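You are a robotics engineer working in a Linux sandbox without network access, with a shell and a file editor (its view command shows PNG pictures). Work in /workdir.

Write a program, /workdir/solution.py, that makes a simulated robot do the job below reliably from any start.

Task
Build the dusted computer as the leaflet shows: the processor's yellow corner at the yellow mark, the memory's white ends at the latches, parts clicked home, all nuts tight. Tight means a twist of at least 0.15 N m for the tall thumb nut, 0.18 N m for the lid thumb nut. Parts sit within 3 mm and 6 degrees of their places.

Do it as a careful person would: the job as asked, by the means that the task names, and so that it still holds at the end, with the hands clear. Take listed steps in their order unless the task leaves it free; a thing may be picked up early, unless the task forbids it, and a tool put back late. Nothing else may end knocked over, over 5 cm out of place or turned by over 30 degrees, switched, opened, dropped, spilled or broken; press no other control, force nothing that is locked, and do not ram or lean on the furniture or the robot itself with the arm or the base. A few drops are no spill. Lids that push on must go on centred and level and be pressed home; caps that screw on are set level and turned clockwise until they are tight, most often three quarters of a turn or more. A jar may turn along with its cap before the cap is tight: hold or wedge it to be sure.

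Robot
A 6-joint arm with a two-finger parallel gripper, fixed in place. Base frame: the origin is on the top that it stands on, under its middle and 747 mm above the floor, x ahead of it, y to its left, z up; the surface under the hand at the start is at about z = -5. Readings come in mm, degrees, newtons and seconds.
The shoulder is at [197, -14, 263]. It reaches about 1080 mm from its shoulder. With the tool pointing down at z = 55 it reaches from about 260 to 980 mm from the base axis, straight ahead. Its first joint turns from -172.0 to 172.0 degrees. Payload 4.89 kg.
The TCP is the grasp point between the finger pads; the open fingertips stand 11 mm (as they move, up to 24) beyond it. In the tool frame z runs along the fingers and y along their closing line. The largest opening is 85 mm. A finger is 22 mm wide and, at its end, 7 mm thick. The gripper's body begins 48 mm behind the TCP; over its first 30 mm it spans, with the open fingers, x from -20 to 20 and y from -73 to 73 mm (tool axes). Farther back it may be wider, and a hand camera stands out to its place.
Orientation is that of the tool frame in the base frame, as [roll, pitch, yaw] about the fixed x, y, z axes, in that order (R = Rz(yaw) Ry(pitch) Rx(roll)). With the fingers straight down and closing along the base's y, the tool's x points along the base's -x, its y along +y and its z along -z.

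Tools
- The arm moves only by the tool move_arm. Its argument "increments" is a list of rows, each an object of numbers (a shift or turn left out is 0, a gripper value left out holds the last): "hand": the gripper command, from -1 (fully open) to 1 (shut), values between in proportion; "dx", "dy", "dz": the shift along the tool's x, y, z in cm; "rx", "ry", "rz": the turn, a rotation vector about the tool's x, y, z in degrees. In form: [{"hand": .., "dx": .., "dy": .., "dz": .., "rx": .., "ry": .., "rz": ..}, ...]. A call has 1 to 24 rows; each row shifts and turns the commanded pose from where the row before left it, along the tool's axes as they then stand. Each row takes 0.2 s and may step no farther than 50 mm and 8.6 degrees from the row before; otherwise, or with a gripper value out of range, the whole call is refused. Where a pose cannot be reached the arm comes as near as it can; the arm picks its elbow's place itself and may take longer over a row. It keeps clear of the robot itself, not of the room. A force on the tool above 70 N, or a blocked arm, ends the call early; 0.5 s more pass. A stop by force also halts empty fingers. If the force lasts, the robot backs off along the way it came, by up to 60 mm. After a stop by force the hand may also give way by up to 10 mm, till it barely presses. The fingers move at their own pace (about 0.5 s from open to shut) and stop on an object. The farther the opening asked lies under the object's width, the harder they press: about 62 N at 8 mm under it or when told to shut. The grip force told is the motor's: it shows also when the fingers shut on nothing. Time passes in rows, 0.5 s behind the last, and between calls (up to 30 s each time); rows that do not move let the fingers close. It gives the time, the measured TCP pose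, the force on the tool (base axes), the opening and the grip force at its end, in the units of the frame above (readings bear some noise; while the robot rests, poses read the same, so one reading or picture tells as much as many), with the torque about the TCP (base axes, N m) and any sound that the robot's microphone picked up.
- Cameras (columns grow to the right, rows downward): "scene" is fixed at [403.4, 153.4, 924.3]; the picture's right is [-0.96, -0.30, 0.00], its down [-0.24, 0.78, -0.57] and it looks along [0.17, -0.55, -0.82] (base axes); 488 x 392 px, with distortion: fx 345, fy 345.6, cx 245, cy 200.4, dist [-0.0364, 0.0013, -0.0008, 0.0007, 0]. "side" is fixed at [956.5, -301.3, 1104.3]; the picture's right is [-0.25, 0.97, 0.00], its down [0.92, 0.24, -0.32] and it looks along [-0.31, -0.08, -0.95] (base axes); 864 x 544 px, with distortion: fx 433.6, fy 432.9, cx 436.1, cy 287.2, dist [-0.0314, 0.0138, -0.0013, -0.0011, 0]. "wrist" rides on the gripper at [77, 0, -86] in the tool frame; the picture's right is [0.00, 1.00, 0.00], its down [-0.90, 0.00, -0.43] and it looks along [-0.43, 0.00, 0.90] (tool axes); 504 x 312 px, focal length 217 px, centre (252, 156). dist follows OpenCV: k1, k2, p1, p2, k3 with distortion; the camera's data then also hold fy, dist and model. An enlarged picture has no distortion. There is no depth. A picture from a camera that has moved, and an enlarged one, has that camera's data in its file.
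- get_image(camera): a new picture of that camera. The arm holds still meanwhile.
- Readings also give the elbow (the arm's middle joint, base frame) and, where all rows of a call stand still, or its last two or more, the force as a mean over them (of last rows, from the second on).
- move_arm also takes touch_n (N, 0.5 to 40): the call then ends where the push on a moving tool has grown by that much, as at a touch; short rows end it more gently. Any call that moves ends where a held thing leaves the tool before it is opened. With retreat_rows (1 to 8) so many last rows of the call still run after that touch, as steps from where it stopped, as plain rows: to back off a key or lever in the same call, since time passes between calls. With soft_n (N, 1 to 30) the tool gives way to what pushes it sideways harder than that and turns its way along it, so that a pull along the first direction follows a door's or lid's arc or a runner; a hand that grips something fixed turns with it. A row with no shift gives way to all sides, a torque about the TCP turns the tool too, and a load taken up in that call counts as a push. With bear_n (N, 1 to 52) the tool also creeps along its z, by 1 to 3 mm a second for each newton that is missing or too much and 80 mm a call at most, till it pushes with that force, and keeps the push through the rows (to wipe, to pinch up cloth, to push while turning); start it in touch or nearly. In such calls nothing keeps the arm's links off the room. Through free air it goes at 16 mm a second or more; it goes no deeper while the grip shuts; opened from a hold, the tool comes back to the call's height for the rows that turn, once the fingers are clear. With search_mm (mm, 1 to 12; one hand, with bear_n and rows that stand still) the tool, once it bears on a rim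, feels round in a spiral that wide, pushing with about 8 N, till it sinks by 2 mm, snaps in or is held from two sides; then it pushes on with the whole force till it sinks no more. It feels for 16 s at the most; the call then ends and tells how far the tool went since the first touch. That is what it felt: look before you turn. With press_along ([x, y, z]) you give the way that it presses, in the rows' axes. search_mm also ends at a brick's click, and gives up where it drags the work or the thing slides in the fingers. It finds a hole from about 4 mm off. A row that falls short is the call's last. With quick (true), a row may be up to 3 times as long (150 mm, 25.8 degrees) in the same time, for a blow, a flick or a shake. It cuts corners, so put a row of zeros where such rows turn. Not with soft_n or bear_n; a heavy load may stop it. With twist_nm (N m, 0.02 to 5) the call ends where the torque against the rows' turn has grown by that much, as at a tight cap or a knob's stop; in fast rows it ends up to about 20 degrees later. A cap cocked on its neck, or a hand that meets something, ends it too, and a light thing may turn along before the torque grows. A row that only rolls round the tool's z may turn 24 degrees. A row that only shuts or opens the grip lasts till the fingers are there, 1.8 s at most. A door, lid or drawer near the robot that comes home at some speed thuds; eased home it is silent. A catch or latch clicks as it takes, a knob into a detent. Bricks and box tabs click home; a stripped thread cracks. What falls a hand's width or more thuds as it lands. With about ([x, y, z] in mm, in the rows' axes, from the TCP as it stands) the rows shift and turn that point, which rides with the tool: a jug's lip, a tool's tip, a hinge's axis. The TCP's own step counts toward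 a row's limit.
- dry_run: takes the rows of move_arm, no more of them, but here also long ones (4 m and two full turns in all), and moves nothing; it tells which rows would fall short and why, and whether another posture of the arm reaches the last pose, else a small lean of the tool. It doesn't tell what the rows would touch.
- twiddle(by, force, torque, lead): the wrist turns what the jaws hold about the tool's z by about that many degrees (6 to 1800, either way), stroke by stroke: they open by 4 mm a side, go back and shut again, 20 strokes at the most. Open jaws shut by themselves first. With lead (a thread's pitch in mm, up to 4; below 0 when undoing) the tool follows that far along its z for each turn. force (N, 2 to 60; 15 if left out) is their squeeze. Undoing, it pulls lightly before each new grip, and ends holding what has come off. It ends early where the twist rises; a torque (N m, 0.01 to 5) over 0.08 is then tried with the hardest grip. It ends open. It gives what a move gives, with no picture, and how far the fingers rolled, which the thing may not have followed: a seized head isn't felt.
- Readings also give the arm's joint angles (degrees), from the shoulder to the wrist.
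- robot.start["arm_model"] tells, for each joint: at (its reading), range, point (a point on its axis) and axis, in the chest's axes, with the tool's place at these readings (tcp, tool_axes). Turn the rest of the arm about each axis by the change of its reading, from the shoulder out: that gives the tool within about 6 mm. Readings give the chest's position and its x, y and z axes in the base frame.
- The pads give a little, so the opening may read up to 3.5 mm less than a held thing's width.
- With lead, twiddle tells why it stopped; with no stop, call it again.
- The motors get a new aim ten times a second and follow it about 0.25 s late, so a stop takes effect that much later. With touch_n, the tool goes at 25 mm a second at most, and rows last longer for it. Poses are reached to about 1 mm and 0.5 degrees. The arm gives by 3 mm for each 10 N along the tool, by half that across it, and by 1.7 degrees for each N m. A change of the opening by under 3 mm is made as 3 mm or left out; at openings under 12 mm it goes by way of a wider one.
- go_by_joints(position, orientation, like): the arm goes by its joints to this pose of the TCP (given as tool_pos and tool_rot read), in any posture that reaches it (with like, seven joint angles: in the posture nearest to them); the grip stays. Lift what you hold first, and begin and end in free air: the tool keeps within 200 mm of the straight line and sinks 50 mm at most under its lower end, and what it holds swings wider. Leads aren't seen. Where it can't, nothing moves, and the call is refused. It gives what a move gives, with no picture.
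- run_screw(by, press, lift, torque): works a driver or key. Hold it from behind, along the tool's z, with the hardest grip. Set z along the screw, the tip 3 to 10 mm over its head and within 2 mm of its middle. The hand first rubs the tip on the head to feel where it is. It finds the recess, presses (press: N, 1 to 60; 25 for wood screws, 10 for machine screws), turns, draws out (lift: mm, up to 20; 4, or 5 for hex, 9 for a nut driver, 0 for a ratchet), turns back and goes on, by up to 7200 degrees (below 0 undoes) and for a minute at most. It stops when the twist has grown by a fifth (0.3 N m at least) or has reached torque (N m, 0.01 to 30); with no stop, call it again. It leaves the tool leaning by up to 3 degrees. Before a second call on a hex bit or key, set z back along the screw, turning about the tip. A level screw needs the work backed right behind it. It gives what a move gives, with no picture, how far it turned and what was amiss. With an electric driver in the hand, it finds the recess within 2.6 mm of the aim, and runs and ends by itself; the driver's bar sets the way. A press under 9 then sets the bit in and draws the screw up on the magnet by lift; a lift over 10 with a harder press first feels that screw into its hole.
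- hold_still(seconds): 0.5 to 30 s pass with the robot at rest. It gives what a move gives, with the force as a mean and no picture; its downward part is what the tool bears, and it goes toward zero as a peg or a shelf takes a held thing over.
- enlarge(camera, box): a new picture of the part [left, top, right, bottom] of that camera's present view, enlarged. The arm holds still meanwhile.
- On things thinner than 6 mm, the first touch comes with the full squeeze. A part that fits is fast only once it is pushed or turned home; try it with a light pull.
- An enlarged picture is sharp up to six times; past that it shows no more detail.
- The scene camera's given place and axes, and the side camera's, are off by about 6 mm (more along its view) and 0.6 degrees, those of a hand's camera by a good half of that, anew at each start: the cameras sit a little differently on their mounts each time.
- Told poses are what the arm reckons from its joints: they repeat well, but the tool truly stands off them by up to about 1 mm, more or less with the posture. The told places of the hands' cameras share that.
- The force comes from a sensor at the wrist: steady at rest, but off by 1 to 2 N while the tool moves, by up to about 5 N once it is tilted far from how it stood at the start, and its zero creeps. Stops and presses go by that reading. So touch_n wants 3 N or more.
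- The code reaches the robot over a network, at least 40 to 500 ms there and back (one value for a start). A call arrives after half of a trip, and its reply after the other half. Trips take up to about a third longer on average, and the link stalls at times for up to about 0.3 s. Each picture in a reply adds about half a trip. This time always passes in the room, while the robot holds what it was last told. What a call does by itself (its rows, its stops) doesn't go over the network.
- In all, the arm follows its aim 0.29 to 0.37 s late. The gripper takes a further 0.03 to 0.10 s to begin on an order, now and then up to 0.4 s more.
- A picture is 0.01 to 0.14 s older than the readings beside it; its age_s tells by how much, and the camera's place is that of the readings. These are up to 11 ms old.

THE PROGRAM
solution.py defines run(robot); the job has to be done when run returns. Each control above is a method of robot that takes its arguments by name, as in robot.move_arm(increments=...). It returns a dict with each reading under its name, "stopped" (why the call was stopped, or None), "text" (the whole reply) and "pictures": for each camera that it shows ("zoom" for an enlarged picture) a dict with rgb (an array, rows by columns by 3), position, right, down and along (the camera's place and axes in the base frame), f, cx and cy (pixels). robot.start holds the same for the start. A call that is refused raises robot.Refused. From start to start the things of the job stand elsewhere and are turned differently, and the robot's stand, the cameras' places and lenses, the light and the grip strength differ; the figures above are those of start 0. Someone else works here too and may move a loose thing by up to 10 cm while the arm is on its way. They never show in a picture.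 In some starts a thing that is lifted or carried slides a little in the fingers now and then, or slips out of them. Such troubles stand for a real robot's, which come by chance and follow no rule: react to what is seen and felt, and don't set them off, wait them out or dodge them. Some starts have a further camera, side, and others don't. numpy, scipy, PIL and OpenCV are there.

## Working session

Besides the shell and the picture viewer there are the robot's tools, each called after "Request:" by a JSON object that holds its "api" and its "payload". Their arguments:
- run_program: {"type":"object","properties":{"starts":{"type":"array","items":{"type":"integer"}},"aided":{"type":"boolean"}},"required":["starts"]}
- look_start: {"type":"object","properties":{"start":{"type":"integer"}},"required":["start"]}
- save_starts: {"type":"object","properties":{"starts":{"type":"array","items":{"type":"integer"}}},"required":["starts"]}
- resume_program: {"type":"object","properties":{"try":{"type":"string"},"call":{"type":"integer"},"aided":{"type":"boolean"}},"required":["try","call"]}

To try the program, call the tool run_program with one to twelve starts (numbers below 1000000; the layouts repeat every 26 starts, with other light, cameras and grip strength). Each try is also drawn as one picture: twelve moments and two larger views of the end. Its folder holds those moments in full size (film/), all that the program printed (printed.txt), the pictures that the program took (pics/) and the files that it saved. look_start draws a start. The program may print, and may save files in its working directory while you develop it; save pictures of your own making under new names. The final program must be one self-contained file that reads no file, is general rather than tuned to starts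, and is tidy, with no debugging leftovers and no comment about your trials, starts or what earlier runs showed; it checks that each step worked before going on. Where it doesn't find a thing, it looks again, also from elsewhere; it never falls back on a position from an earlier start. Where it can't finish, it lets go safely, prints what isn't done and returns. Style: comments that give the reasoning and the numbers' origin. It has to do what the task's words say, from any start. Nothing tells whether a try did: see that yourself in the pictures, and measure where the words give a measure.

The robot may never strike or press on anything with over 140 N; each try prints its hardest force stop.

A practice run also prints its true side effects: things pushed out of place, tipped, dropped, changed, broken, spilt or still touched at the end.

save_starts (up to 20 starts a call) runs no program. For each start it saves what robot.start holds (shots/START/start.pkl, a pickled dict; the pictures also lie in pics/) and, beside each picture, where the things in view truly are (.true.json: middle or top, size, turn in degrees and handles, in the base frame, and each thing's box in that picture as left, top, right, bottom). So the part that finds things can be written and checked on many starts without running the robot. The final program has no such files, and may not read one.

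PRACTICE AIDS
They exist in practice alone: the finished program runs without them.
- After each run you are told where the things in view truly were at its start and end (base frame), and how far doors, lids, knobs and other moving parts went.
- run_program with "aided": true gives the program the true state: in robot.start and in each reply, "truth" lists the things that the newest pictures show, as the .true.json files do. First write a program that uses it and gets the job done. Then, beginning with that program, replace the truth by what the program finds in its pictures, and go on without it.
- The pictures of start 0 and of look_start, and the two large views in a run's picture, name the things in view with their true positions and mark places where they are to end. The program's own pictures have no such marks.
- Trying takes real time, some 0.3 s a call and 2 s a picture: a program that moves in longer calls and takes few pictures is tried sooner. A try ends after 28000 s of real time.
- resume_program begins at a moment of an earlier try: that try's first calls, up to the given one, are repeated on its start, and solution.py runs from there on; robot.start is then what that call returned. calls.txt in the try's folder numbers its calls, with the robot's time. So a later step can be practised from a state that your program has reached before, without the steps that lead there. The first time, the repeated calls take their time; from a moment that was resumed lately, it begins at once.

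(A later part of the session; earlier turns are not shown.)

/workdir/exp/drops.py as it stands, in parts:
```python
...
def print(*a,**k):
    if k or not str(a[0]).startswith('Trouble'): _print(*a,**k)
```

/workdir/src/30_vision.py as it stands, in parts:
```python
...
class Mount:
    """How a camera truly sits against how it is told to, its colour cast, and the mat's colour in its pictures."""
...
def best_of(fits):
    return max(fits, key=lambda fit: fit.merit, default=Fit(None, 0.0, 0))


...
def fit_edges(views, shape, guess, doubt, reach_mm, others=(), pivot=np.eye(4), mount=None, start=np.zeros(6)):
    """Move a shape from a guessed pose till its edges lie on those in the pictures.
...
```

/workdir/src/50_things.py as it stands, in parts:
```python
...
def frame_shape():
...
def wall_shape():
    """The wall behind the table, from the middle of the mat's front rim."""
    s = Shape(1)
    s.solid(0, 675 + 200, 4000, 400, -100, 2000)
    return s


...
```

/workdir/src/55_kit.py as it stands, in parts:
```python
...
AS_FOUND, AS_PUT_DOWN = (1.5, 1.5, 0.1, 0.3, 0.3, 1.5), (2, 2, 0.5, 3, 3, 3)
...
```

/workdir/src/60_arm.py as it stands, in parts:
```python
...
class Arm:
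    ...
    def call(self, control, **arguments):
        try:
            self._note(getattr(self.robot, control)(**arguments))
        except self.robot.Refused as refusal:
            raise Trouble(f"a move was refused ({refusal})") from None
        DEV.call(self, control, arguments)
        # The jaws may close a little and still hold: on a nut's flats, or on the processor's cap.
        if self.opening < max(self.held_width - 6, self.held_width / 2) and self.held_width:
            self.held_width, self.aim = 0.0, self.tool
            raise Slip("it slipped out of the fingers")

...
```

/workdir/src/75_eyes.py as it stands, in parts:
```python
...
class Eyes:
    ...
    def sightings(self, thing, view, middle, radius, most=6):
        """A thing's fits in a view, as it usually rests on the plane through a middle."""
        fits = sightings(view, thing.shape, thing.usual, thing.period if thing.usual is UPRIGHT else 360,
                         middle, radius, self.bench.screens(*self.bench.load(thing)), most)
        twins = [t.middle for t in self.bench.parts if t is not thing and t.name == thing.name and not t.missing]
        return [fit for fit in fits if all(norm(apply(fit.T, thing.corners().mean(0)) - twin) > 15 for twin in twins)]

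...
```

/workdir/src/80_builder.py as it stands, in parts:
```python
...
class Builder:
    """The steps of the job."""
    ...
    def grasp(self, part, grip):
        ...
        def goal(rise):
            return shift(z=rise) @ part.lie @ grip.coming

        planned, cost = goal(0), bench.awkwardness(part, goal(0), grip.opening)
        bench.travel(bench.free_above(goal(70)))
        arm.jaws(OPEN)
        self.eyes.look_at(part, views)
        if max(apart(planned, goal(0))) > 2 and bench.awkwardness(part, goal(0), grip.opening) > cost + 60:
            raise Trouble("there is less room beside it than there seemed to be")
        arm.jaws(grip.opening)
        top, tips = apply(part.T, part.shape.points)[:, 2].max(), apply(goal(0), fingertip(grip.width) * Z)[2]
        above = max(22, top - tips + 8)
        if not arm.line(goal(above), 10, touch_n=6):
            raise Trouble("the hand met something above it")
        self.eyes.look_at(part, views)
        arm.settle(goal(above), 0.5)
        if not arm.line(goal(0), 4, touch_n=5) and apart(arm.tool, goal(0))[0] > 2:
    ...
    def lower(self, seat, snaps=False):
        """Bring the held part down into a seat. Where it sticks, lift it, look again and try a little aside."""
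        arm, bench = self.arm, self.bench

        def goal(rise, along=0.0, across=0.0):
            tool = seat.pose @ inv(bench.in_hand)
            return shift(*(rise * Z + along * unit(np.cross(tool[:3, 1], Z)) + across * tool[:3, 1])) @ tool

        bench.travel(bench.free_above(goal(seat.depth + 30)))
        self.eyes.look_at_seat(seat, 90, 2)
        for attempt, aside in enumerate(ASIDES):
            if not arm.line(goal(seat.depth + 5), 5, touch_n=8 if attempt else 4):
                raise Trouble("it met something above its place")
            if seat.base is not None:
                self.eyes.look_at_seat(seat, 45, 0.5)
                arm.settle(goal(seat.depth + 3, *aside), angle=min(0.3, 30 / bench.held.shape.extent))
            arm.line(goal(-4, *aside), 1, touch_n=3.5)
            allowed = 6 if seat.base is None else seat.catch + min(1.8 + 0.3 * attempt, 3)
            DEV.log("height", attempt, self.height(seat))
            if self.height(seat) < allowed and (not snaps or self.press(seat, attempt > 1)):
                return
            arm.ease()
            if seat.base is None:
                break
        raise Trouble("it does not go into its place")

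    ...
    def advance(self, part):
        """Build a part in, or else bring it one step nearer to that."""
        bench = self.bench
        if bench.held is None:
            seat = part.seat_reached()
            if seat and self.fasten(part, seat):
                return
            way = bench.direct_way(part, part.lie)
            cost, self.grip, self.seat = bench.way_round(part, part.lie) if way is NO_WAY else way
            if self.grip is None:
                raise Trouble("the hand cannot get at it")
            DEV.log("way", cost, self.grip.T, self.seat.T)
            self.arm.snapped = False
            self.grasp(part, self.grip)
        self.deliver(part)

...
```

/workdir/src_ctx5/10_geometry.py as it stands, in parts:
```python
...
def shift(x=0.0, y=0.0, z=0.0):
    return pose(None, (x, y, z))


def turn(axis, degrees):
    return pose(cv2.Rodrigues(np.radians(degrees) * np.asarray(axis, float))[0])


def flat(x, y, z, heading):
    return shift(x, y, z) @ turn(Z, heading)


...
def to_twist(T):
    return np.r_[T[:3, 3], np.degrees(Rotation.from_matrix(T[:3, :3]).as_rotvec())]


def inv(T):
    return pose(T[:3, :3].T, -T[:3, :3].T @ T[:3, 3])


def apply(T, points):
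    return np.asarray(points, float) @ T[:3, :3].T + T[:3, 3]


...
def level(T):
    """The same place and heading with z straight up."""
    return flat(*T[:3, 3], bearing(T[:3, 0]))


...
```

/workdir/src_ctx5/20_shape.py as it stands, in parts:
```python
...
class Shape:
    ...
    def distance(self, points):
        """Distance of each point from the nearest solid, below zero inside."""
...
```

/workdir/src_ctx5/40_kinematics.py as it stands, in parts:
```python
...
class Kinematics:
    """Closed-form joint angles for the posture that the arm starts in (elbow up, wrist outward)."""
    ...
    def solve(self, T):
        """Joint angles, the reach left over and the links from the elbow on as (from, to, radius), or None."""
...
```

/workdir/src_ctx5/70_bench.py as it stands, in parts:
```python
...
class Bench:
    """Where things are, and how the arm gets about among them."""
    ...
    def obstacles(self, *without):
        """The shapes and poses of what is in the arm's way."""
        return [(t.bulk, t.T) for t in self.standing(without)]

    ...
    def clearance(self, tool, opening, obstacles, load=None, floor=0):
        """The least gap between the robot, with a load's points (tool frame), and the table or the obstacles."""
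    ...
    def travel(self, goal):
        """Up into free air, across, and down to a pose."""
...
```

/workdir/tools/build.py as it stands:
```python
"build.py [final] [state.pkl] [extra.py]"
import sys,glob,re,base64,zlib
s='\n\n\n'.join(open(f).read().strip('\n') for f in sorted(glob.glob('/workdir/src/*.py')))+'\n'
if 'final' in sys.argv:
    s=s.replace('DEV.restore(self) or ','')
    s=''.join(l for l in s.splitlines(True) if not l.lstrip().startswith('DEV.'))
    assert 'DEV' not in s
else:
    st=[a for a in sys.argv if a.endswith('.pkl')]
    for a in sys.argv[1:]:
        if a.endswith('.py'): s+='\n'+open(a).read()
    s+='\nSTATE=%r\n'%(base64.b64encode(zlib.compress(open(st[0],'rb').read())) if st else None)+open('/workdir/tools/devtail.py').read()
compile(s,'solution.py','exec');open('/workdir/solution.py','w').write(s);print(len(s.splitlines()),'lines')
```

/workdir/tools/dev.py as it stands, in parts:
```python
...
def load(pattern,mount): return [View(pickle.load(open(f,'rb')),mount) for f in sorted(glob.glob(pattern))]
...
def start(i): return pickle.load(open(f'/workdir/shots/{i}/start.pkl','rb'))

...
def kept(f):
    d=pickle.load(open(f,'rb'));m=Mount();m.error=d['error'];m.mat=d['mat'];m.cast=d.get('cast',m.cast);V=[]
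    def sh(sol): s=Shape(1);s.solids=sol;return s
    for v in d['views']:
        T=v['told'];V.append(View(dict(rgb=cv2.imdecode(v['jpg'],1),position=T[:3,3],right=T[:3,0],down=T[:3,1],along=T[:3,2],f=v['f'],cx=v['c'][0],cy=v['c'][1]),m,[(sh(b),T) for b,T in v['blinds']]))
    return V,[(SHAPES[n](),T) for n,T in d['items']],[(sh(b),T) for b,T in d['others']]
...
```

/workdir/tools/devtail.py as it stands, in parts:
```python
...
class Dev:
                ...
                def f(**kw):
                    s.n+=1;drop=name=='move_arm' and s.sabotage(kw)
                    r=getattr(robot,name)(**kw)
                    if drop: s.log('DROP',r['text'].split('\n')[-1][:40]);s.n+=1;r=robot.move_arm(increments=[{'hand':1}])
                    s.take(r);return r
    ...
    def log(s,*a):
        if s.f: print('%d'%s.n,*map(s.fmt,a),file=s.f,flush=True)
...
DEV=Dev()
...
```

Request:
{"api": "run_program", "payload": {"starts": [2,4,5,7,9,50], "aided": true}}

```text
start 2: the program ran to its end; ended at 2723 s after 2442 calls; force stops 0; side effects: none; picture: runs/029_start2/film.png
truly, at the start (base frame, mm): computer frame middle [719.0, -219.0, 48.0], turned 177.0 degrees; processor middle [315.0, -260.0, 23.0], turned 174.0 degrees; heat sink middle [1070.0, -8.0, 11.0], turned 85.0 degrees; window lid middle [1079.0, -196.0, 10.0], turned 94.0 degrees; tall thumb nut middle [615.0, 8.0, 7.0], turned 85.0 degrees; tall thumb nut middle [484.0, 12.0, 7.0], turned -94.0 degrees; cooling fan middle [927.0, -150.0, 3.0], turned -178.0 degrees; memory stick middle [512.0, -239.0, 16.0], turned 174.0 degrees; memory stick middle [472.0, -235.0, 16.0], turned 174.0 degrees; network card middle [377.0, -226.0, 24.0], turned 84.0 degrees; power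 module middle [540.0, -80.0, 2.0], turned 74.0 degrees; solid state drive middle [428.0, -231.0, 34.0], turned 174.0 degrees; lid thumb nut middle [458.0, -106.0, 4.0], turned -158.0 degrees; lid thumb nut middle [385.0, -30.0, 4.0], turned -102.0 degrees; parts holder middle [408.0, -229.0, 9.0], turned 174.0 degrees; leaflet middle [811.0, -497.0, 129.0], turned 176.0 degrees
truly, at the end (base frame, mm): computer frame middle [719.0, -218.0, 48.0], turned 177.0 degrees; processor middle [460.0, -418.0, -2.0], turned -150.0 degrees; heat sink middle [758.0, -238.0, 35.0], turned -3.0 degrees; window lid middle [720.0, -217.0, 100.0], turned -3.0 degrees; tall thumb nut middle [760.0, -194.0, 42.0], turned 91.0 degrees; tall thumb nut middle [755.0, -282.0, 41.0], turned -82.0 degrees; cooling fan middle [758.0, -239.0, 51.0], turned 177.0 degrees; memory stick middle [700.0, -229.0, 31.0], turned 177.0 degrees; memory stick middle [674.0, -227.0, 31.0], turned 177.0 degrees; network card middle [782.0, -151.0, 39.0], turned 177.0 degrees; power module middle [701.0, -142.0, 32.0], turned 178.0 degrees; solid state drive middle [595.0, -223.0, 18.0], turned 177.0 degrees; lid thumb nut middle [843.0, -134.0, 98.0], turned -162.0 degrees; lid thumb nut middle [594.0, -301.0, 98.0], turned -115.0 degrees; leaflet middle [811.0, -497.0, 129.0], turned 176.0 degrees
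GIVEUP the processor could not be built in
GIVEUP the drive could not be built in
The computer is built.

start 4: the program ran to its end; ended at 98 s after 101 calls; force stops 0; side effects: none; picture: runs/029_start4/film.png
truly, at the start (base frame, mm): computer frame middle [719.0, -303.0, 51.0], turned 5.0 degrees; processor middle [327.0, -392.0, 26.0], turned 173.0 degrees; heat sink middle [1037.0, -166.0, 14.0], turned -118.0 degrees; window lid middle [1031.0, -365.0, 13.0], turned -173.0 degrees; tall thumb nut middle [499.0, -193.0, 10.0], turned -66.0 degrees; tall thumb nut middle [354.0, -205.0, 10.0], turned 84.0 degrees; cooling fan middle [888.0, -123.0, 6.0], turned 170.0 degrees; memory stick middle [525.0, -377.0, 19.0], turned 173.0 degrees; memory stick middle [485.0, -371.0, 19.0], turned 173.0 degrees; network card middle [391.0, -359.0, 27.0], turned 83.0 degrees; power module middle [466.0, -90.0, 4.0], turned 125.0 degrees; solid state drive middle [441.0, -366.0, 37.0], turned 173.0 degrees; lid thumb nut middle [403.0, -205.0, 6.0], turned 88.0 degrees; lid thumb nut middle [297.0, -172.0, 6.0], turned -93.0 degrees; parts holder middle [422.0, -363.0, 11.0], turned 173.0 degrees; leaflet middle [674.0, -609.0, 132.0], turned 167.0 degrees
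truly, at the end (base frame, mm): computer frame middle [719.0, -303.0, 51.0], turned 5.0 degrees; processor middle [327.0, -392.0, 26.0], turned 173.0 degrees; heat sink middle [1037.0, -166.0, 14.0], turned -118.0 degrees; window lid middle [1031.0, -365.0, 13.0], turned -173.0 degrees; tall thumb nut middle [499.0, -193.0, 10.0], turned -66.0 degrees; tall thumb nut middle [354.0, -205.0, 10.0], turned 84.0 degrees; cooling fan middle [888.0, -123.0, 6.0], turned 170.0 degrees; memory stick middle [525.0, -377.0, 19.0], turned 173.0 degrees; memory stick middle [485.0, -371.0, 19.0], turned 173.0 degrees; network card middle [391.0, -359.0, 27.0], turned 83.0 degrees; power module middle [466.0, -90.0, 4.0], turned 125.0 degrees; solid state drive middle [441.0, -366.0, 37.0], turned 173.0 degrees; lid thumb nut middle [403.0, -205.0, 6.0], turned 88.0 degrees; lid thumb nut middle [297.0, -172.0, 6.0], turned -93.0 degrees; leaflet middle [674.0, -609.0, 132.0], turned 167.0 degrees; parts holder middle [422.0, -363.0, 11.0], turned 173.0 degrees
Stopped, because the views of the frame do not agree. Not done: processor, heat sink, tall nut, tall nut, fan, memory stick, memory stick, network card, power module, drive, lid, lid nut, lid nut.

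start 5: the program ran to its end; ended at 3895 s after 2313 calls; force stops 0; side effects: none; picture: runs/029_start5/film.png
truly, at the start (base frame, mm): computer frame middle [805.0, 0.0, 47.0], turned -96.0 degrees; processor middle [339.0, -176.0, 22.0], turned 179.0 degrees; heat sink middle [1008.0, 48.0, 10.0], turned 66.0 degrees; window lid middle [1077.0, -151.0, 9.0], turned 173.0 degrees; tall thumb nut middle [659.0, 55.0, 6.0], turned -46.0 degrees; tall thumb nut middle [539.0, 119.0, 6.0], turned 167.0 degrees; cooling fan middle [726.0, -233.0, 2.0], turned -66.0 degrees; memory stick middle [533.0, -138.0, 15.0], turned 179.0 degrees; memory stick middle [493.0, -138.0, 15.0], turned 179.0 degrees; network card middle [398.0, -137.0, 23.0], turned 89.0 degrees; power module middle [635.0, -92.0, 1.0], turned -71.0 degrees; solid state drive middle [449.0, -137.0, 33.0], turned 179.0 degrees; lid thumb nut middle [529.0, 28.0, 3.0], turned 68.0 degrees; lid thumb nut middle [403.0, 84.0, 3.0], turned 36.0 degrees; parts holder middle [429.0, -137.0, 8.0], turned 179.0 degrees; leaflet middle [814.0, -408.0, 128.0], turned 171.0 degrees
truly, at the end (base frame, mm): computer frame middle [805.0, 3.0, 47.0], turned -97.0 degrees; processor middle [585.0, -222.0, -3.0], turned 108.0 degrees; heat sink middle [828.0, 40.0, 34.0], turned -97.0 degrees; window lid middle [1116.0, -117.0, 9.0], turned 173.0 degrees; tall thumb nut middle [871.0, 35.0, 40.0], turned -79.0 degrees; tall thumb nut middle [784.0, 45.0, 41.0], turned 78.0 degrees; cooling fan middle [828.0, 40.0, 50.0], turned -7.0 degrees; memory stick middle [815.0, -17.0, 30.0], turned -96.0 degrees; memory stick middle [493.0, -138.0, 15.0], turned 179.0 degrees; network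 card middle [742.0, 70.0, 38.0], turned -97.0 degrees; power module middle [728.0, -11.0, 31.0], turned -96.0 degrees; solid state drive middle [794.0, -91.0, 42.0], turned -97.0 degrees; lid thumb nut middle [529.0, 28.0, 3.0], turned 68.0 degrees; lid thumb nut middle [403.0, 84.0, 3.0], turned 36.0 degrees; leaflet middle [814.0, -408.0, 128.0], turned 171.0 degrees
GIVEUP the processor could not be built in
GIVEUP the memory stick could not be built in
solution.py:2165: UserWarning: Gimbal lock detected. Setting third angle to zero since it is not possible to uniquely determine all angles.
  DEV.log("way", cost, self.grip.T, self.seat.T)
GIVEUP the lid could not be built in
The computer is built.

start 7: the program ran to its end; ended at 2560 s after 2739 calls; force stops 0; side effects: none; picture: runs/029_start7/film.png
truly, at the start (base frame, mm): computer frame middle [751.0, -236.0, 45.0], turned 91.0 degrees; processor middle [388.0, -334.0, 20.0], turned -178.0 degrees; heat sink middle [1107.0, -67.0, 8.0], turned 42.0 degrees; window lid middle [1070.0, -260.0, 7.0], turned -169.0 degrees; tall thumb nut middle [604.0, -79.0, 3.0], turned -61.0 degrees; tall thumb nut middle [525.0, -172.0, 3.0], turned -93.0 degrees; cooling fan middle [949.0, -40.0, 0.0], turned -84.0 degrees; memory stick middle [581.0, -286.0, 13.0], turned -178.0 degrees; memory stick middle [541.0, -288.0, 13.0], turned -178.0 degrees; network card middle [445.0, -291.0, 21.0], turned 92.0 degrees; power module middle [324.0, -423.0, -2.0], turned -170.0 degrees; solid state drive middle [497.0, -289.0, 31.0], turned -178.0 degrees; lid thumb nut middle [502.0, -65.0, 0.0], turned -22.0 degrees; lid thumb nut middle [360.0, -124.0, 0.0], turned 109.0 degrees; parts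 holder middle [477.0, -290.0, 5.0], turned -178.0 degrees
truly, at the end (base frame, mm): computer frame middle [750.0, -236.0, 45.0], turned 91.0 degrees; processor middle [563.0, -285.0, 14.0], turned 92.0 degrees; heat sink middle [885.0, -251.0, 8.0], turned -135.0 degrees; window lid middle [750.0, -237.0, 97.0], turned 91.0 degrees; tall thumb nut middle [604.0, -79.0, 3.0], turned -61.0 degrees; tall thumb nut middle [525.0, -172.0, 3.0], turned -93.0 degrees; cooling fan middle [949.0, -40.0, 0.0], turned -84.0 degrees; memory stick middle [583.0, -286.0, 12.0], turned -178.0 degrees; memory stick middle [540.0, -288.0, 12.0], turned -178.0 degrees; network card middle [412.0, -554.0, -3.0], turned 120.0 degrees; power module middle [825.0, -213.0, 29.0], turned 91.0 degrees; solid state drive middle [749.0, -142.0, 40.0], turned 91.0 degrees; lid thumb nut middle [658.0, -118.0, 94.0], turned -56.0 degrees; lid thumb nut middle [843.0, -355.0, 94.0], turned -10.0 degrees; leaflet middle [698.0, -489.0, 125.0], turned -179.0 degrees
GIVEUP the processor could not be built in
GIVEUP the heat sink is nowhere to be seen
GIVEUP the memory stick could not be built in
GIVEUP the memory stick could not be built in
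solution.py:2165: UserWarning: Gimbal lock detected. Setting third angle to zero since it is not possible to uniquely determine all angles.
  DEV.log("way", cost, self.grip.T, self.seat.T)
GIVEUP the network card could not be built in
The computer is built.

start 9: the program ran to its end; ended at 3538 s after 2868 calls; force stops 0; side effects: none; picture: runs/029_start9/film.png
truly, at the start (base frame, mm): computer frame middle [716.0, -339.0, 49.0], turned -177.0 degrees; processor middle [293.0, -329.0, 24.0], turned 171.0 degrees; heat sink middle [941.0, -135.0, 12.0], turned 108.0 degrees; window lid middle [1029.0, -303.0, 11.0], turned 177.0 degrees; tall thumb nut middle [548.0, -100.0, 8.0], turned 149.0 degrees; tall thumb nut middle [564.0, -157.0, 8.0], turned 114.0 degrees; cooling fan middle [713.0, -174.0, 4.0], turned 166.0 degrees; memory stick middle [491.0, -318.0, 17.0], turned 171.0 degrees; memory stick middle [451.0, -312.0, 17.0], turned 171.0 degrees; network card middle [357.0, -298.0, 25.0], turned 81.0 degrees; power module middle [505.0, -487.0, 3.0], turned -112.0 degrees; solid state drive middle [408.0, -306.0, 35.0], turned 171.0 degrees; lid thumb nut middle [462.0, -152.0, 5.0], turned -47.0 degrees; lid thumb nut middle [317.0, -126.0, 5.0], turned 100.0 degrees; parts holder middle [388.0, -303.0, 10.0], turned 171.0 degrees
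truly, at the end (base frame, mm): 
GIVEUP the fan is nowhere to be seen
GIVEUP the memory stick could not be built in
GIVEUP the network card could not be built in
GIVEUP the drive is nowhere to be seen
GIVEUP the drive is nowhere to be seen
The computer is built.

start 50: the program ran to its end; ended at 3030 s after 2837 calls; force stops 0; side effects: none; picture: runs/029_start50/film.png
truly, at the start (base frame, mm): computer frame middle [358.0, -487.0, 50.0], turned -168.0 degrees; processor middle [287.0, -74.0, 25.0], turned 89.0 degrees; heat sink middle [554.0, -780.0, 13.0], turned -21.0 degrees; window lid middle [336.0, -877.0, 12.0], turned 25.0 degrees; tall thumb nut middle [497.0, -318.0, 9.0], turned 146.0 degrees; tall thumb nut middle [465.0, -242.0, 9.0], turned -29.0 degrees; cooling fan middle [516.0, -645.0, 5.0], turned 10.0 degrees; memory stick middle [324.0, -269.0, 18.0], turned 89.0 degrees; memory stick middle [324.0, -229.0, 18.0], turned 89.0 degrees; network card middle [326.0, -134.0, 26.0], turned -1.0 degrees; power module middle [531.0, -262.0, 3.0], turned 20.0 degrees; solid state drive middle [325.0, -185.0, 36.0], turned 89.0 degrees; lid thumb nut middle [500.0, -65.0, 5.0], turned 105.0 degrees; lid thumb nut middle [521.0, -129.0, 5.0], turned -148.0 degrees; parts holder middle [325.0, -165.0, 10.0], turned 89.0 degrees
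truly, at the end (base frame, mm): computer frame middle [358.0, -487.0, 50.0], turned -167.0 degrees; processor middle [288.0, -79.0, 25.0], turned 88.0 degrees; heat sink middle [401.0, -497.0, 37.0], turned 12.0 degrees; window lid middle [358.0, -487.0, 102.0], turned 13.0 degrees; tall thumb nut middle [391.0, -453.0, 44.0], turned 49.0 degrees; tall thumb nut middle [410.0, -539.0, 43.0], turned 115.0 degrees; cooling fan middle [401.0, -497.0, 53.0], turned 102.0 degrees; memory stick middle [359.0, -436.0, 23.0], turned 0.0 degrees; memory stick middle [317.0, -508.0, 33.0], turned -167.0 degrees; network card middle [326.0, -139.0, 26.0], turned -1.0 degrees; power module middle [320.0, -419.0, 34.0], turned 13.0 degrees; solid state drive middle [266.0, -508.0, 45.0], turned -167.0 degrees; lid thumb nut middle [455.0, -373.0, 99.0], turned 32.0 degrees; lid thumb nut middle [260.0, -601.0, 99.0], turned 89.0 degrees; parts holder middle [325.0, -170.0, 10.0], turned 89.0 degrees
GIVEUP the processor could not be built in
GIVEUP the memory stick could not be built in
GIVEUP the network card could not be built in
The computer is built.
```

```bash
cd /workdir && cat > tools/tl.py <<'E'
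"tl.py RUN [from to]: timeline"
import sys,re
L=open(f'/workdir/runs/{sys.argv[1]}/log.txt').read().split('\n');o='';last=None;part=None
a,b=map(int,sys.argv[2:4]) if len(sys.argv)>2 else (0,1e9)
S={'it slipped out of the fingers':'slip','the hand cannot get at it':'NOWAY','it does not go into its place':'nogo','there is less room beside it than there seemed to be':'lessroom'}
for n,l in enumerate(L,1):
    w=l.split()
    if len(w)<3 or not a<=n<=b: continue
    t=None
    if w[1]=='=====' and w[2]!='stock':
        p=' '.join(w[2:-2])
        if p!=part: o+=f'\n{p}@{w[0]}:';part=p
    elif w[1]=='DROP': t='D'
    elif w[1]=='TROUBLE':
        m=l.split('TROUBLE ')[1].replace(str(part)+' ','',1);m=S.get(m,m);m=re.sub('the (.*) was not where it should be',r'astray(\1)',m).replace('('+str(part)+')','');t=m[:6] if m.startswith('GIVEUP') else m
        if t==last: o+='+';continue
        last=t;t=f'{t}#{n}'
    elif w[1]=='locate':
        m=re.search(r'locate (.*?) (<|None).*merit (\S+)(?: err \[(.*?)\])?',l);e=round(sum(float(x)**2 for x in m[4].split())**.5) if m[4] else '?'
        t=f"L({'' if m[1]==part else m[1][:6]+' '}{m[3][1:]} e{e})"
    elif w[1]=='way': t='w';last=None
    if t: o+=' '+t
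print(sys.argv[1],o, L[-2])
E
for r in 2 5 7 9 50; do python3 tools/tl.py 029_start$r; done; cut -c1-220 runs/029_start4/log.txt | grep -v move_
```

```text
029_start2 
processor@126: w D slip#49 L(.68 e2) L(memory .62 e1) NOWAY#79+++ L(networ .56 e1)++++ GIVEUP#213
heat sink@462: w D slip#232 L(.76 e1) w
tall nut@590: w w D slip#349 L(.69 e1) w slip#428 L(.79 e1) w
fan@946: w D slip#666 L(heat s .26 e65) L(.70 e0)
memory stick@1025: w w astray#752 L(.64 e1) L(networ .56 e1) w
network card@1157: w D slip#843 L(.60 e1) w w astray#967 L(.20 e46) L(.24 e32) L(.54 e1) w w
power module@1568: w w D slip#1177 L(.80 e1) w w
drive@1749: w D slip#1279 L(.81 e1) NOWAY#1299+++++++ GIVEUP#1413
lid@2087: w slip#1425 L(.80 e1) w
lid nut@2174: w w D slip#1620 L(heat s .14 e1) L(.87 e1) 2442 end real 3652.60
029_start5 
processor@104: w D slip#45 L(holder .72 e2) L(.83 e1) NOWAY#66+ L(networ .45 e2)+ L(networ .45 e2)+ L(networ .47 e2)+ L(networ .47 e2)+ L(networ .48 e2)+ L(networ .54 e2)+ GIVEUP#238
heat sink@435: w D slip#263 L(frame .70 e1) L(.78 e1) L(lid .82 e2) w
tall nut@542: w D slip#337 L(frame .53 e2) L(.85 e1) w w D slip#495 L(frame .63 e2) L(.79 e1) w w
fan@977: w D slip#758 L(heat s .34 e1) L(.74 e1)
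memory stick@1058: w D slip#811 L(.75 e1) w w D slip#889 L(frame .33 e4) L(.69 e2) NOWAY#921 L(frame .55 e1)+++++++ GIVEUP#1031
network card@1508: w D slip#1052 L(frame .37 e3) L(holder .76 e1) L(.77 e0) w L(frame .56 e0) L(.53 e2) w w w
power module@1748: w D slip#1241 L(.82 e1) L(drive .48 e2) w w
drive@1873: L(.56 e1) w D slip#1362 L(.53 e1)
lid@1988: w astray#1399 L(.80 e1) NOWAY#1413+++++++ GIVEUP#1506 2313 end real 4262.22
029_start7 
processor@322: w D slip#63 L(.74 e1) L(memory .35 e15) NOWAY#90 L(memory .60 e1)++++ L(networ .26 e2)+ L(networ .43 e1)+ L(networ .28 e3)+ GIVEUP#250
heat sink@652: w D slip#266 L(.24 e1) L(fan .84 e1) L(.24 e1) L(frame .51 e2) L(.25 e372) L(networ .54 e1) L(.23 e456) L(power  .90 e1) L(frame .74 e1) L(holder .52 e1) L(.27 e167) L(tall n .71 e2) L(.12 e179) L(.17 e123) GIVEUP#436
memory stick@937: NOWAY#439++++++++ GIVEUP#545 NOWAY#548++++++++ GIVEUP#654
network card@1570: w D slip#676 L(.82 e1) w w astray#721 L(.78 e1) w there is no free way for the arm#738 w there is no free way for the arm#753 w astray#770 L(.78 e1) w there is no free way for the arm#784 w there is no free way for the arm#799 w there is no free way for the arm#814 GIVEUP#816
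power module@1926: w w D slip#855 L(.92 e1) w w
drive@2073: w D slip#947 L(.86 e1) w something lies where it was to be put down#984+ astray#1026 L(.72 e1) w w
lid@2429: w D slip#1193 L(.81 e0)
lid nut@2499: w D slip#1223 L(.93 e1) w D slip#1258 L(.87 e1) w 2739 end real 3654.43
029_start9 
processor@100: w D slip#50 L(.80 e2)
heat sink@169: w D slip#81 L(.83 e1) w
tall nut@269: w w w D slip#267 L(.85 e1) w D slip#316 L(.79 e2)
fan@636: w D slip#479 L(.35 e199) L(.40 e190) L(frame .36 e2) L(holder .84 e1) L(.11 e165) L(networ .58 e1) L(frame .33 e3) L(.22 e407) L(memory .48 e2) L(networ .11 e251) L(drive .41 e112) L(frame .67 e1) L(.41 e197) L(memory .54 e3) L(drive .25 e366) L(.35 e348) L(.22 e1446) GIVEUP#677
memory stick@943: w w D slip#736 L(.94 e156) NOWAY#754 L(drive .48 e13)+ L(drive .39 e2)+ L(drive .45 e2)+ L(drive .42 e1)+ L(drive .48 e1)+ L(drive .44 e1)+ L(holder .76 e4) L(drive .43 e1)+ GIVEUP#918
network card@1320: L(holder .87 e3) L(.62 e3) L(drive .26 e43) w D slip#969 L(.82 e563) w there is no free way for the arm#987 w there is no free way for the arm#1004 w there is no free way for the arm#1021 w there is no free way for the arm#1038 w there is no free way for the arm#1055 w there is no free way for the arm#1072 w there is no free way for the arm#1089 L(holder .52 e4) w there is no free way for the arm#1113 GIVEUP#1115
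power module@1702: w w D
drive@1778: L(.28 e4) L(.47 e14) L(.23 e37) L(.35 e103) L(heat s .63 e1) L(.28 e254) L(.33 e724) L(.40 e1691) GIVEUP#1319 L(.27 e2) L(.32 e38) L(.37 e65) L(.33 e101) L(.32 e85) L(.27 e816) L(.49 e1988)+
lid@2360: w D nogo#1558 L(holder .27 e5) slip#1582 L(frame .24 e2) L(holder .59 e3) L(.75 e687) L(frame .55 e1) w
lid nut@2624: w D w D slip#1704 L(holder .93 e4) L(.86 e58) w w 2868 end real 5673.93
029_start50 
processor@125: NOWAY#34+++ L(networ .50 e1)+ L(networ .55 e1)++++ GIVEUP#223
heat sink@439: w D slip#240 L(frame .69 e2) L(.80 e1) w astray#297 L(.77 e0)
tall nut@587: w D slip#326 L(.75 e1) w w D slip#390 L(.74 e0) w w
fan@960: w D slip#675 L(.84 e1) w
memory stick@1060: w D slip#740 L(.85 e1) NOWAY#757+++++++ GIVEUP#873 w D slip#897 L(.73 e1) w
network card@1520: NOWAY#958+++ L(holder .47 e1) L(holder .94 e1)+++++ GIVEUP#1093
power module@1881: w D slip#1109 L(.90 e1) w astray#1129 L(.94 e1) w w
drive@2055: w D nogo#1346+ slip#1480 L(.77 e1) w w w
lid@2473: w D slip#1602 L(frame .33 e1) L(.87 e1) w
lid nut@2640: w D slip#1763 L(.87 e0) w 2837 end real 3247.62
1   . hold_ 0 seconds=0.50 t1 <534.8 -352.5 299.4|-179.9 0.0 -180.0> F [0.00 0.10 0.10] w 85.00 0.20
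6 hints [[0.70 [714.47 -305.33]] [0.63 [715.07 -308.60]] [0.86 [712.16 -295.52]]]
17 find frame <713.6 -307.9 -5.0|-0.0 0.0 5.8> sup 0.86 1858 merit 0.80 err [-5.35 -4.89 -3.95]
62 find holder <415.7 -370.2 -4.3|0.0 -0.0 173.2> sup 0.70 454 merit 0.70 err [-6.26 -7.22 -2.76]
62 find leaflet <670.9 -604.6 -4.3|0.0 -0.0 167.1> sup 0.84 211 merit 0.80 err [-3.09 4.44 -3.77]
100 calib frame <717.1 -305.1 -2.5|0.0 -0.0 5.2> sup 0.53 12519 merit 0.00 err [-1.95 -2.11 -1.47] 7 [2.93 -2.19 -1.95 -0.53 0.02 0.57]
101 end real 72.84
```

```bash
cd /workdir && grep -h "calib" runs/02[789]*/log.txt | cut -c1-170 | sed 's/merit 0.00//'; for r in 5 9; do grep -E "(check|locate) frame" runs/029_start$r/log.txt | head -8 | cut -c1-150; done
```

```text
113 calib frame <759.8 -184.9 -9.7|-0.0 -0.0 176.4> sup 0.91 12505  err [-0.18 0.10 0.31] 7 [1.83 -1.97 5.20 0.25 -0.10 0.49]
71 calib frame <721.3 -169.6 -6.7|0.0 -0.0 179.4> sup 0.89 12545  err [0.29 0.43 -0.70] 7 [0.66 -4.02 1.77 -0.25 -0.11 0.66]
179 calib frame <702.2 -342.9 -8.6|0.1 0.1 174.4> sup 0.88 12514  err [0.17 0.20 -0.65] 7 [-1.13 -2.24 -1.30 -0.16 0.24 -0.28]
158 calib frame <769.5 -189.7 -0.1|0.1 0.1 -173.1> sup 0.91 12551  err [0.39 -0.69 -0.10] 7 [-0.10 -0.88 -1.69 0.21 0.47 -0.35]
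77 calib frame <261.1 362.1 -9.5|0.0 0.1 100.8> sup 0.90 12397  err [0.10 0.23 0.52] 7 [0.69 1.39 5.46 -0.07 0.17 -0.22]
212 calib frame <759.8 -184.9 -9.3|-0.0 -0.0 176.5> sup 0.91 12515  err [-0.14 0.02 0.72] 7 [1.77 -1.80 4.85 0.25 -0.09 0.37]
121 calib frame <261.4 362.4 -9.5|0.0 0.0 100.4> sup 0.92 12427  err [0.38 0.41 0.47] 7 [2.39 -2.10 -2.44 -0.04 -0.12 0.21]
281 calib frame <604.9 -448.9 -1.3|-0.0 -0.0 -137.9> sup 0.91 12471  err [-0.09 0.11 -0.33] 7 [1.79 -3.79 2.30 -0.14 -0.08 -0.30]
91 calib frame <722.3 -74.9 -4.1|-0.0 -0.0 93.6> sup 0.90 12494  err [0.30 0.05 0.93] 7 [3.39 -2.58 5.60 -0.11 -0.52 -0.23]
246 calib frame <357.6 -487.3 -2.1|0.1 0.0 -167.4> sup 0.91 12531  err [-0.47 -0.26 -0.09] 7 [-0.84 -1.90 0.01 -0.07 0.10 -0.34]
70 calib frame <601.7 -448.5 -4.9|0.0 0.0 127.0> sup 0.88 12557  err [-0.29 0.51 0.11] 7 [1.82 -1.95 -8.24 -0.16 -0.01 0.36]
104 calib frame <719.7 -218.5 -4.2|-0.1 0.2 177.2> sup 0.86 12501  err [0.50 0.39 -0.21] 7 [0.45 -1.94 4.96 0.23 -0.18 0.01]
100 calib frame <717.1 -305.1 -2.5|0.0 -0.0 5.2> sup 0.53 12519  err [-1.95 -2.11 -1.47] 7 [2.93 -2.19 -1.95 -0.53 0.02 0.57]
104 calib frame <804.4 0.5 -5.1|-0.0 0.0 -95.9> sup 0.89 12355  err [-0.63 0.46 -0.09] 7 [1.61 -1.06 6.02 0.20 -0.01 -0.44]
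102 calib frame <357.5 -487.3 -2.0|0.1 0.0 -167.4> sup 0.91 12484  err [-0.53 -0.19 0.01] 7 [-0.94 -1.82 -0.07 -0.07 0.10 -0.31]
102 calib frame <751.0 -235.6 -7.3|0.0 0.1 90.8> sup 0.92 12441  err [-0.00 0.43 -0.34] 7 [0.68 1.52 10.95 0.00 -0.24 0.22]
100 calib frame <715.1 -338.5 -2.2|-0.1 -0.0 -177.0> sup 0.92 12499  err [-0.89 0.49 0.78] 7 [-1.52 0.25 3.37 -0.10 0.22 -0.58]
161 check frame <802.5 1.5 -5.3|-0.1 -0.0 -95.9> sup 0.79 4362 merit 0.00 err [-2.42 1.55 -0.33]
200 check frame <802.5 1.7 -5.4|-0.1 -0.0 -95.9> sup 0.78 4203 merit 0.00 err [-2.45 1.70 -0.37]
239 check frame <802.5 1.6 -5.6|-0.1 -0.1 -95.9> sup 0.76 3991 merit 0.00 err [-2.45 1.66 -0.62]
278 check frame <802.4 1.9 -5.6|-0.1 -0.0 -95.9> sup 0.79 3875 merit 0.00 err [-2.48 1.92 -0.59]
317 check frame <802.3 1.9 -5.3|-0.1 -0.0 -95.9> sup 0.79 3633 merit 0.00 err [-2.65 1.86 -0.29]
356 check frame <802.4 1.9 -5.4|-0.1 -0.0 -95.9> sup 0.77 3400 merit 0.00 err [-2.47 1.97 -0.40]
395 check frame <802.5 2.1 -5.4|-0.1 -0.0 -95.9> sup 0.80 3098 merit 0.00 err [-2.48 2.11 -0.43]
434 check frame <802.7 2.2 -5.8|-0.1 -0.1 -95.9> sup 0.73 2869 merit 0.00 err [-2.27 2.28 -0.78]
166 check frame <715.1 -338.7 -2.1|-0.1 -0.0 -177.0> sup 0.89 12057 merit 0.00 err [-0.85 0.28 0.87]
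226 check frame <716.5 -339.7 -1.7|0.0 -0.1 -176.9> sup 0.83 2903 merit 0.00 err [0.64 -0.70 1.27]
460 check frame <716.4 -337.8 -2.6|-0.1 -0.1 -177.0> sup 0.89 6115 merit 0.00 err [0.44 0.14 0.37]
537 check frame <715.1 -338.7 -1.9|-0.0 -0.0 -177.0> sup 0.91 9626 merit 0.00 err [-0.90 0.26 1.12]
691 check frame <715.3 -338.6 -2.1|-0.0 -0.0 -177.0> sup 0.91 10406 merit 0.00 err [-0.70 0.33 0.88]
734 check frame <715.2 -338.5 -2.0|-0.1 -0.0 -177.0> sup 0.92 10475 merit 0.00 err [-0.74 0.42 0.97]
777 check frame <715.1 -337.3 -1.7|-0.0 -0.1 -177.0> sup 0.47 1802 merit 0.00 err [-0.79 1.69 1.35]
777 locate frame <716.0 -336.3 -3.0|-0.3 -0.3 -177.1> sup 0.79 1833 merit 0.36 err [0.31 2.44 0.01]
```

```bash
cd /workdir && cat > /tmp/a.py <<'E'
exec(open('/workdir/tools/dev.py').read())
V,_,_=kept('runs/029_start4/v0100_calib.pkl');m=V[0].mount;s=frame_shape()
for reaches in ((9,9,9),(14,6),(20,6),(9,4,4)):
    m.error=np.eye(4);T=flat(713.6,-307.9,-4.3,5.8)
    for r in reaches:
        t0=time.time();f=fit_edges(V,s,level(T),(10,10,10,.05,.05,2),r,mount=m);T=f.T
        print(r,round(f.support,2),T[:3,3],to_twist(m.error),round(time.time()-t0,1))
# each view alone
m.error=np.eye(4);T=flat(713.6,-307.9,-4.3,5.8)
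for v in V:
    t0=time.time();f=best_of(sightings(v,s,np.eye(4),360,T[:3,3],25,most=1));g=fit_edges([v],s,f.T,(8,8,12,.3,.3,2),4);print(round(f.support,2),f.T[:3,3],round(g.support,2),g.T[:3,3],round(time.time()-t0,1))
E
python3 /tmp/a.py
```

```text
9 0.53 [ 717.01 -305.16   -2.55] [ 2.92 -2.17 -1.89 -0.52  0.01  0.55] 1.4
9 0.9 [ 718.04 -304.05   -0.17] [ 4.58  0.21 -4.05 -0.33  0.1   0.04] 1.4
9 0.9 [ 718.04 -304.05   -0.17] [ 4.58  0.21 -4.05 -0.33  0.1   0.04] 1.4
14 0.9 [ 718.04 -304.05   -0.17] [ 4.58  0.21 -4.05 -0.33  0.1   0.04] 1.6
6 0.9 [ 718.04 -304.05   -0.17] [ 4.58  0.21 -4.05 -0.33  0.1   0.04] 1.3
20 0.9 [ 718.04 -304.05   -0.17] [ 4.58  0.21 -4.05 -0.33  0.1   0.04] 1.7
6 0.9 [ 718.04 -304.05   -0.17] [ 4.58  0.21 -4.05 -0.33  0.1   0.04] 1.2
9 0.53 [ 717.01 -305.16   -2.55] [ 2.92 -2.17 -1.89 -0.52  0.01  0.55] 1.4
4 0.9 [ 718.04 -304.05   -0.17] [ 4.58  0.21 -4.05 -0.33  0.1   0.04] 1.1
4 0.9 [ 718.04 -304.05   -0.17] [ 4.58  0.21 -4.05 -0.33  0.1   0.04] 1.1
0.85 [ 723.55 -303.65   -4.16] 0.86 [ 723.53 -303.67   -4.01] 0.5
0.85 [ 723.1  -304.97   -4.41] 0.88 [ 723.08 -305.06   -4.47] 0.5
0.9 [ 717.36 -309.55   -4.04] 0.92 [ 717.39 -309.52   -3.54] 0.4
0.89 [ 715.72 -308.58   -4.4 ] 0.93 [ 715.7  -308.58   -4.55] 0.5
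0.86 [ 713.76 -299.84   -3.98] 0.87 [ 713.72 -299.93   -3.51] 0.5
0.93 [ 714.03 -301.15   -4.36] 0.93 [ 714.04 -301.14   -4.39] 0.5
0.89 [ 717.99 -298.9    -4.31] 0.89 [ 718.01 -298.88   -4.2 ] 0.4
```

```bash
cd /workdir && cat > tools/st.py <<'E'
"helpers: bench from a state file"
exec(open('/workdir/tools/dev.py').read())
class A: pass
def bench_at(r,n):
    f=[f for f in sorted(glob.glob(f'/workdir/runs/{r}/state*')) if int(f[-8:-4])<=n][-1];st=pickle.load(open(f,'rb'))
    a=A();a.kinematics=Kinematics(start(0));a.opening=85;a.mount=Mount();b=Bench(a)
    a.mount.error,a.mount.mat,a.lens,b.height,b.mat=st['error'],st['mat'],st['lens']@st['error'],st['height'],st['free'];b.walls.append((wall_shape(),st['wall']))
    for t,T,m in zip((b.frame,b.holder,b.leaflet,*b.parts),st['T'],st['missing']): t.T=T;t.missing=m
    N={t.name:t for t in (b.frame,b.holder,b.parts[1])}
    for p,d,x,on in zip(b.parts,st['doubt'],st['built'],st['on']): p.doubt=AS_FOUND if d[:2]==AS_FOUND[:2] else d;p.built=x;p.on=N.get(on)
    return b
def fmt(x):
    e=Rotation.from_matrix(x[:3,:3]).as_euler('xyz',degrees=True);return '<%.1f %.1f %.1f|%.1f %.1f %.1f>'%(*x[:3,3],*e)
def why(b,tool,opening,part):
    s=b.arm.kinematics.solve(tool)
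    if s is None: return 'no ik'
    o='j%s'%s[0].round().astype(int)
    for k,(a,c,r) in enumerate(s[2]):
        for w,(wall,T) in enumerate(b.walls):
            d=wall.distance(apply(inv(T),np.linspace(a,c,9))).min()-r-10
            if d<15: o+=' link%d wall%d %.0f'%(k,w,d)
    W=b.walls;b.walls=[];o+=' gap %.1f'%b.clearance(tool,opening,b.obstacles(part));b.walls=W
    return o
E
cat > /tmp/a.py <<'E'
exec(open('/workdir/tools/st.py').read())
b=bench_at('029_start50',130);print(fmt(b.mat[0]),b.mat[1],fmt(b.walls[1][1]))
for k in (0,7):
    p=b.parts[k]
    for g in p.grips: print(p.name,[why(b,shift(z=r)@p.T@g.T,g.opening,p) for r in (2.5,60)],b.arm.kinematics.solve(p.T@g.T) and b.arm.kinematics.solve(p.T@g.T)[2][0][0])
for r in ('028_start50','028_start34','029_start2','029_start5','029_start7','029_start9'):
    b=bench_at(r,330);print(r,fmt(b.mat[0]),b.mat[1],apply(inv(b.walls[1][1]),np.zeros(3)))
E
python3 /tmp/a.py; grep -n -i -E "stopped|force on" runs/027_start8/log.txt | grep -v "changed by" | cut -c1-250 | head -3
```

```text
<242.2 -483.1 -2.0|0.0 0.0 93.7> [474.3  304.49] <547.0 -464.5 -1.2|0.0 0.0 93.4>
processor ['j[-43   9   0 157 156  99 -41] gap -inf', 'j[-43  -8   0 154 136  99 -41] gap -inf'] [204.32  49.42 681.99]
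processor ['no ik', 'no ik'] None
processor ['j[-61   5   0 162 155  84  29] link1 wall0 -8 link2 wall0 4 gap -inf', 'j[-61 -16   0 158 131  84  29] link1 wall0 5 link2 wall0 8 gap -inf'] [198.58  26.83 685.96]
processor ['no ik', 'no ik'] None
network card ['j[-54  10   0 156 166  90 127] gap -inf', 'j[-54  -7   0 153 146  90 127] gap -inf'] [213.75  17.05 681.2 ]
network card ['j[-54  10   0 156 166  90 -53] gap -inf', 'j[-54  -7   0 153 146  90 -53] gap -inf'] [213.75  17.05 681.2 ]
028_start50 <241.5 -483.4 -2.1|0.0 0.0 93.7> [473.77 304.6 ] [496.41 517.46   1.28]
028_start34 <205.4 408.4 -9.5|0.0 0.0 90.0> [474. 304.] [-410.64  510.89   11.19]
029_start2 <729.7 -278.5 -4.2|0.0 0.0 180.0> [474. 304.] [729.69  26.77  -1.97]
029_start5 <751.2 -180.6 -5.1|0.0 0.0 178.4> [475.37 305.33] [754.7  153.21  -2.07]
029_start7 <777.2 -339.1 -7.3|0.0 0.0 2.0> [474.13 304.91] [764.08 -62.77  -4.28]
029_start9 <725.1 -382.0 -2.2|0.0 0.0 176.4> [474.32 304.53] [749.61 -23.57  -2.09]
18:78   . move_ 6 t60 <-5.4 -30.8 310.2|179.6 -12.0 -14.4> F [-0.10 -0.20 -1.10] w 85.30 0.00 the upper arm leant on something, up to 43 N hardest press of base, trunk or arm so far: 37 N stops so far: 1 stopped in row 5: the arm was blocked (upper a
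19:79   . move_ 3 touch_n=8 t63 <-8.6 -43.6 341.2|-179.9 -11.7 -14.6> F [0.80 -0.60 -0.80] w 85.30 0.10 the upper arm leant on something, up to 102 N hardest press of base, trunk or arm so far: 101 N stops so far: 2 stopped in row 3: the arm was bloc
```

```bash
cd /workdir && cat > /tmp/a.py <<'E'
exec(open('/workdir/tools/st.py').read())
K=Kinematics(start(0));print(K.low,K.high,K.root,K.upper_arm,K.forearm,K.sideways,K.wrist,K.hand)
for x in (240,260,280,300,320,340): s=K.solve(flat(x,0,55,0)@turn(Y,180));print(x,s and s[0])
E
python3 /tmp/a.py; grep -rn "MOST_BEND" src_ctx*/ | head -4; cat > exp/near.py <<'E'
def _build(self):
    arm=self.arm;K=arm.kinematics;DEV.bench=None
    self.bench.travel(flat(450,0,330,0)@turn(Y,180))
    for z,lean in ((45,0),(45,13),(45,-13),(150,0),(300,0),(45,-40),(45,40),(300,30)):
        o=''
        for x in range(420,200,-10):
            T=flat(x,-70,z,-40)@turn(Y,180+lean);s=K.solve(T)
            if s is None: o+=' noik';break
            if s[0][3]<148: continue
            st=to_twist(inv(arm.tool)@T)*(.1,.1,.1,1,1,1)
            r=arm.robot.dry_run(increments=[dict(zip(("dx","dy","dz","rx","ry","rz"),st.tolist()))])
            ok='short' not in r['text'] or 'no row' in r['text']
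            DEV.log(z,lean,x,s[0],r['text'][:400].replace('\n',' '))
Builder.build=_build
Builder.leave=lambda s:0
E
python3 tools/build.py exp/near.py
```

```text
[-170.  -95.    0.    2.  -66. -170. -175.] [170. 112.   0. 164. 273. 170. 175.] [ 60.    0.  263.2] 425.05949925413853 391.91979270725636 134.08315000000002 100.03078000000005 242.0670900000001
240 None
260 None
280 None
300 None
320 [-31.04   8.15   0.   162.68 170.82  90.   -31.04]
340 [-28.61   9.8    0.   159.4  169.21  90.   -28.61]
src_ctx5/70_bench.py:5:MOST_BEND = 153  # of the elbow; beyond it the wrist meets the shoulder
src_ctx5/70_bench.py:66:        if solution is None or solution[1] < 3 or solution[0][3] > MOST_BEND:
2346 lines
```

Request:
{"api": "run_program", "payload": {"starts": [4], "aided": true}}

```text
start 4: the program ran to its end; ended at 22 s after 52 calls; force stops 0; side effects: none; picture: runs/030_start4/film.png
truly, at the start (base frame, mm): computer frame middle [719.0, -303.0, 51.0], turned 5.0 degrees; processor middle [327.0, -392.0, 26.0], turned 173.0 degrees; heat sink middle [1037.0, -166.0, 14.0], turned -118.0 degrees; window lid middle [1031.0, -365.0, 13.0], turned -173.0 degrees; tall thumb nut middle [499.0, -193.0, 10.0], turned -66.0 degrees; tall thumb nut middle [354.0, -205.0, 10.0], turned 84.0 degrees; cooling fan middle [888.0, -123.0, 6.0], turned 170.0 degrees; memory stick middle [525.0, -377.0, 19.0], turned 173.0 degrees; memory stick middle [485.0, -371.0, 19.0], turned 173.0 degrees; network card middle [391.0, -359.0, 27.0], turned 83.0 degrees; power module middle [466.0, -90.0, 4.0], turned 125.0 degrees; solid state drive middle [441.0, -366.0, 37.0], turned 173.0 degrees; lid thumb nut middle [403.0, -205.0, 6.0], turned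 88.0 degrees; lid thumb nut middle [297.0, -172.0, 6.0], turned -93.0 degrees; parts holder middle [422.0, -363.0, 11.0], turned 173.0 degrees; leaflet middle [674.0, -609.0, 132.0], turned 167.0 degrees
truly, at the end (base frame, mm): computer frame middle [719.0, -303.0, 51.0], turned 5.0 degrees; processor middle [327.0, -392.0, 26.0], turned 173.0 degrees; heat sink middle [1037.0, -166.0, 14.0], turned -118.0 degrees; window lid middle [1031.0, -365.0, 13.0], turned -173.0 degrees; tall thumb nut middle [499.0, -193.0, 10.0], turned -66.0 degrees; tall thumb nut middle [354.0, -205.0, 10.0], turned 84.0 degrees; cooling fan middle [888.0, -123.0, 6.0], turned 170.0 degrees; memory stick middle [525.0, -377.0, 19.0], turned 173.0 degrees; memory stick middle [485.0, -371.0, 19.0], turned 173.0 degrees; network card middle [391.0, -359.0, 27.0], turned 83.0 degrees; power module middle [466.0, -90.0, 4.0], turned 125.0 degrees; solid state drive middle [441.0, -366.0, 37.0], turned 173.0 degrees; lid thumb nut middle [403.0, -205.0, 6.0], turned 88.0 degrees; lid thumb nut middle [297.0, -172.0, 6.0], turned -93.0 degrees
The computer is built.
```

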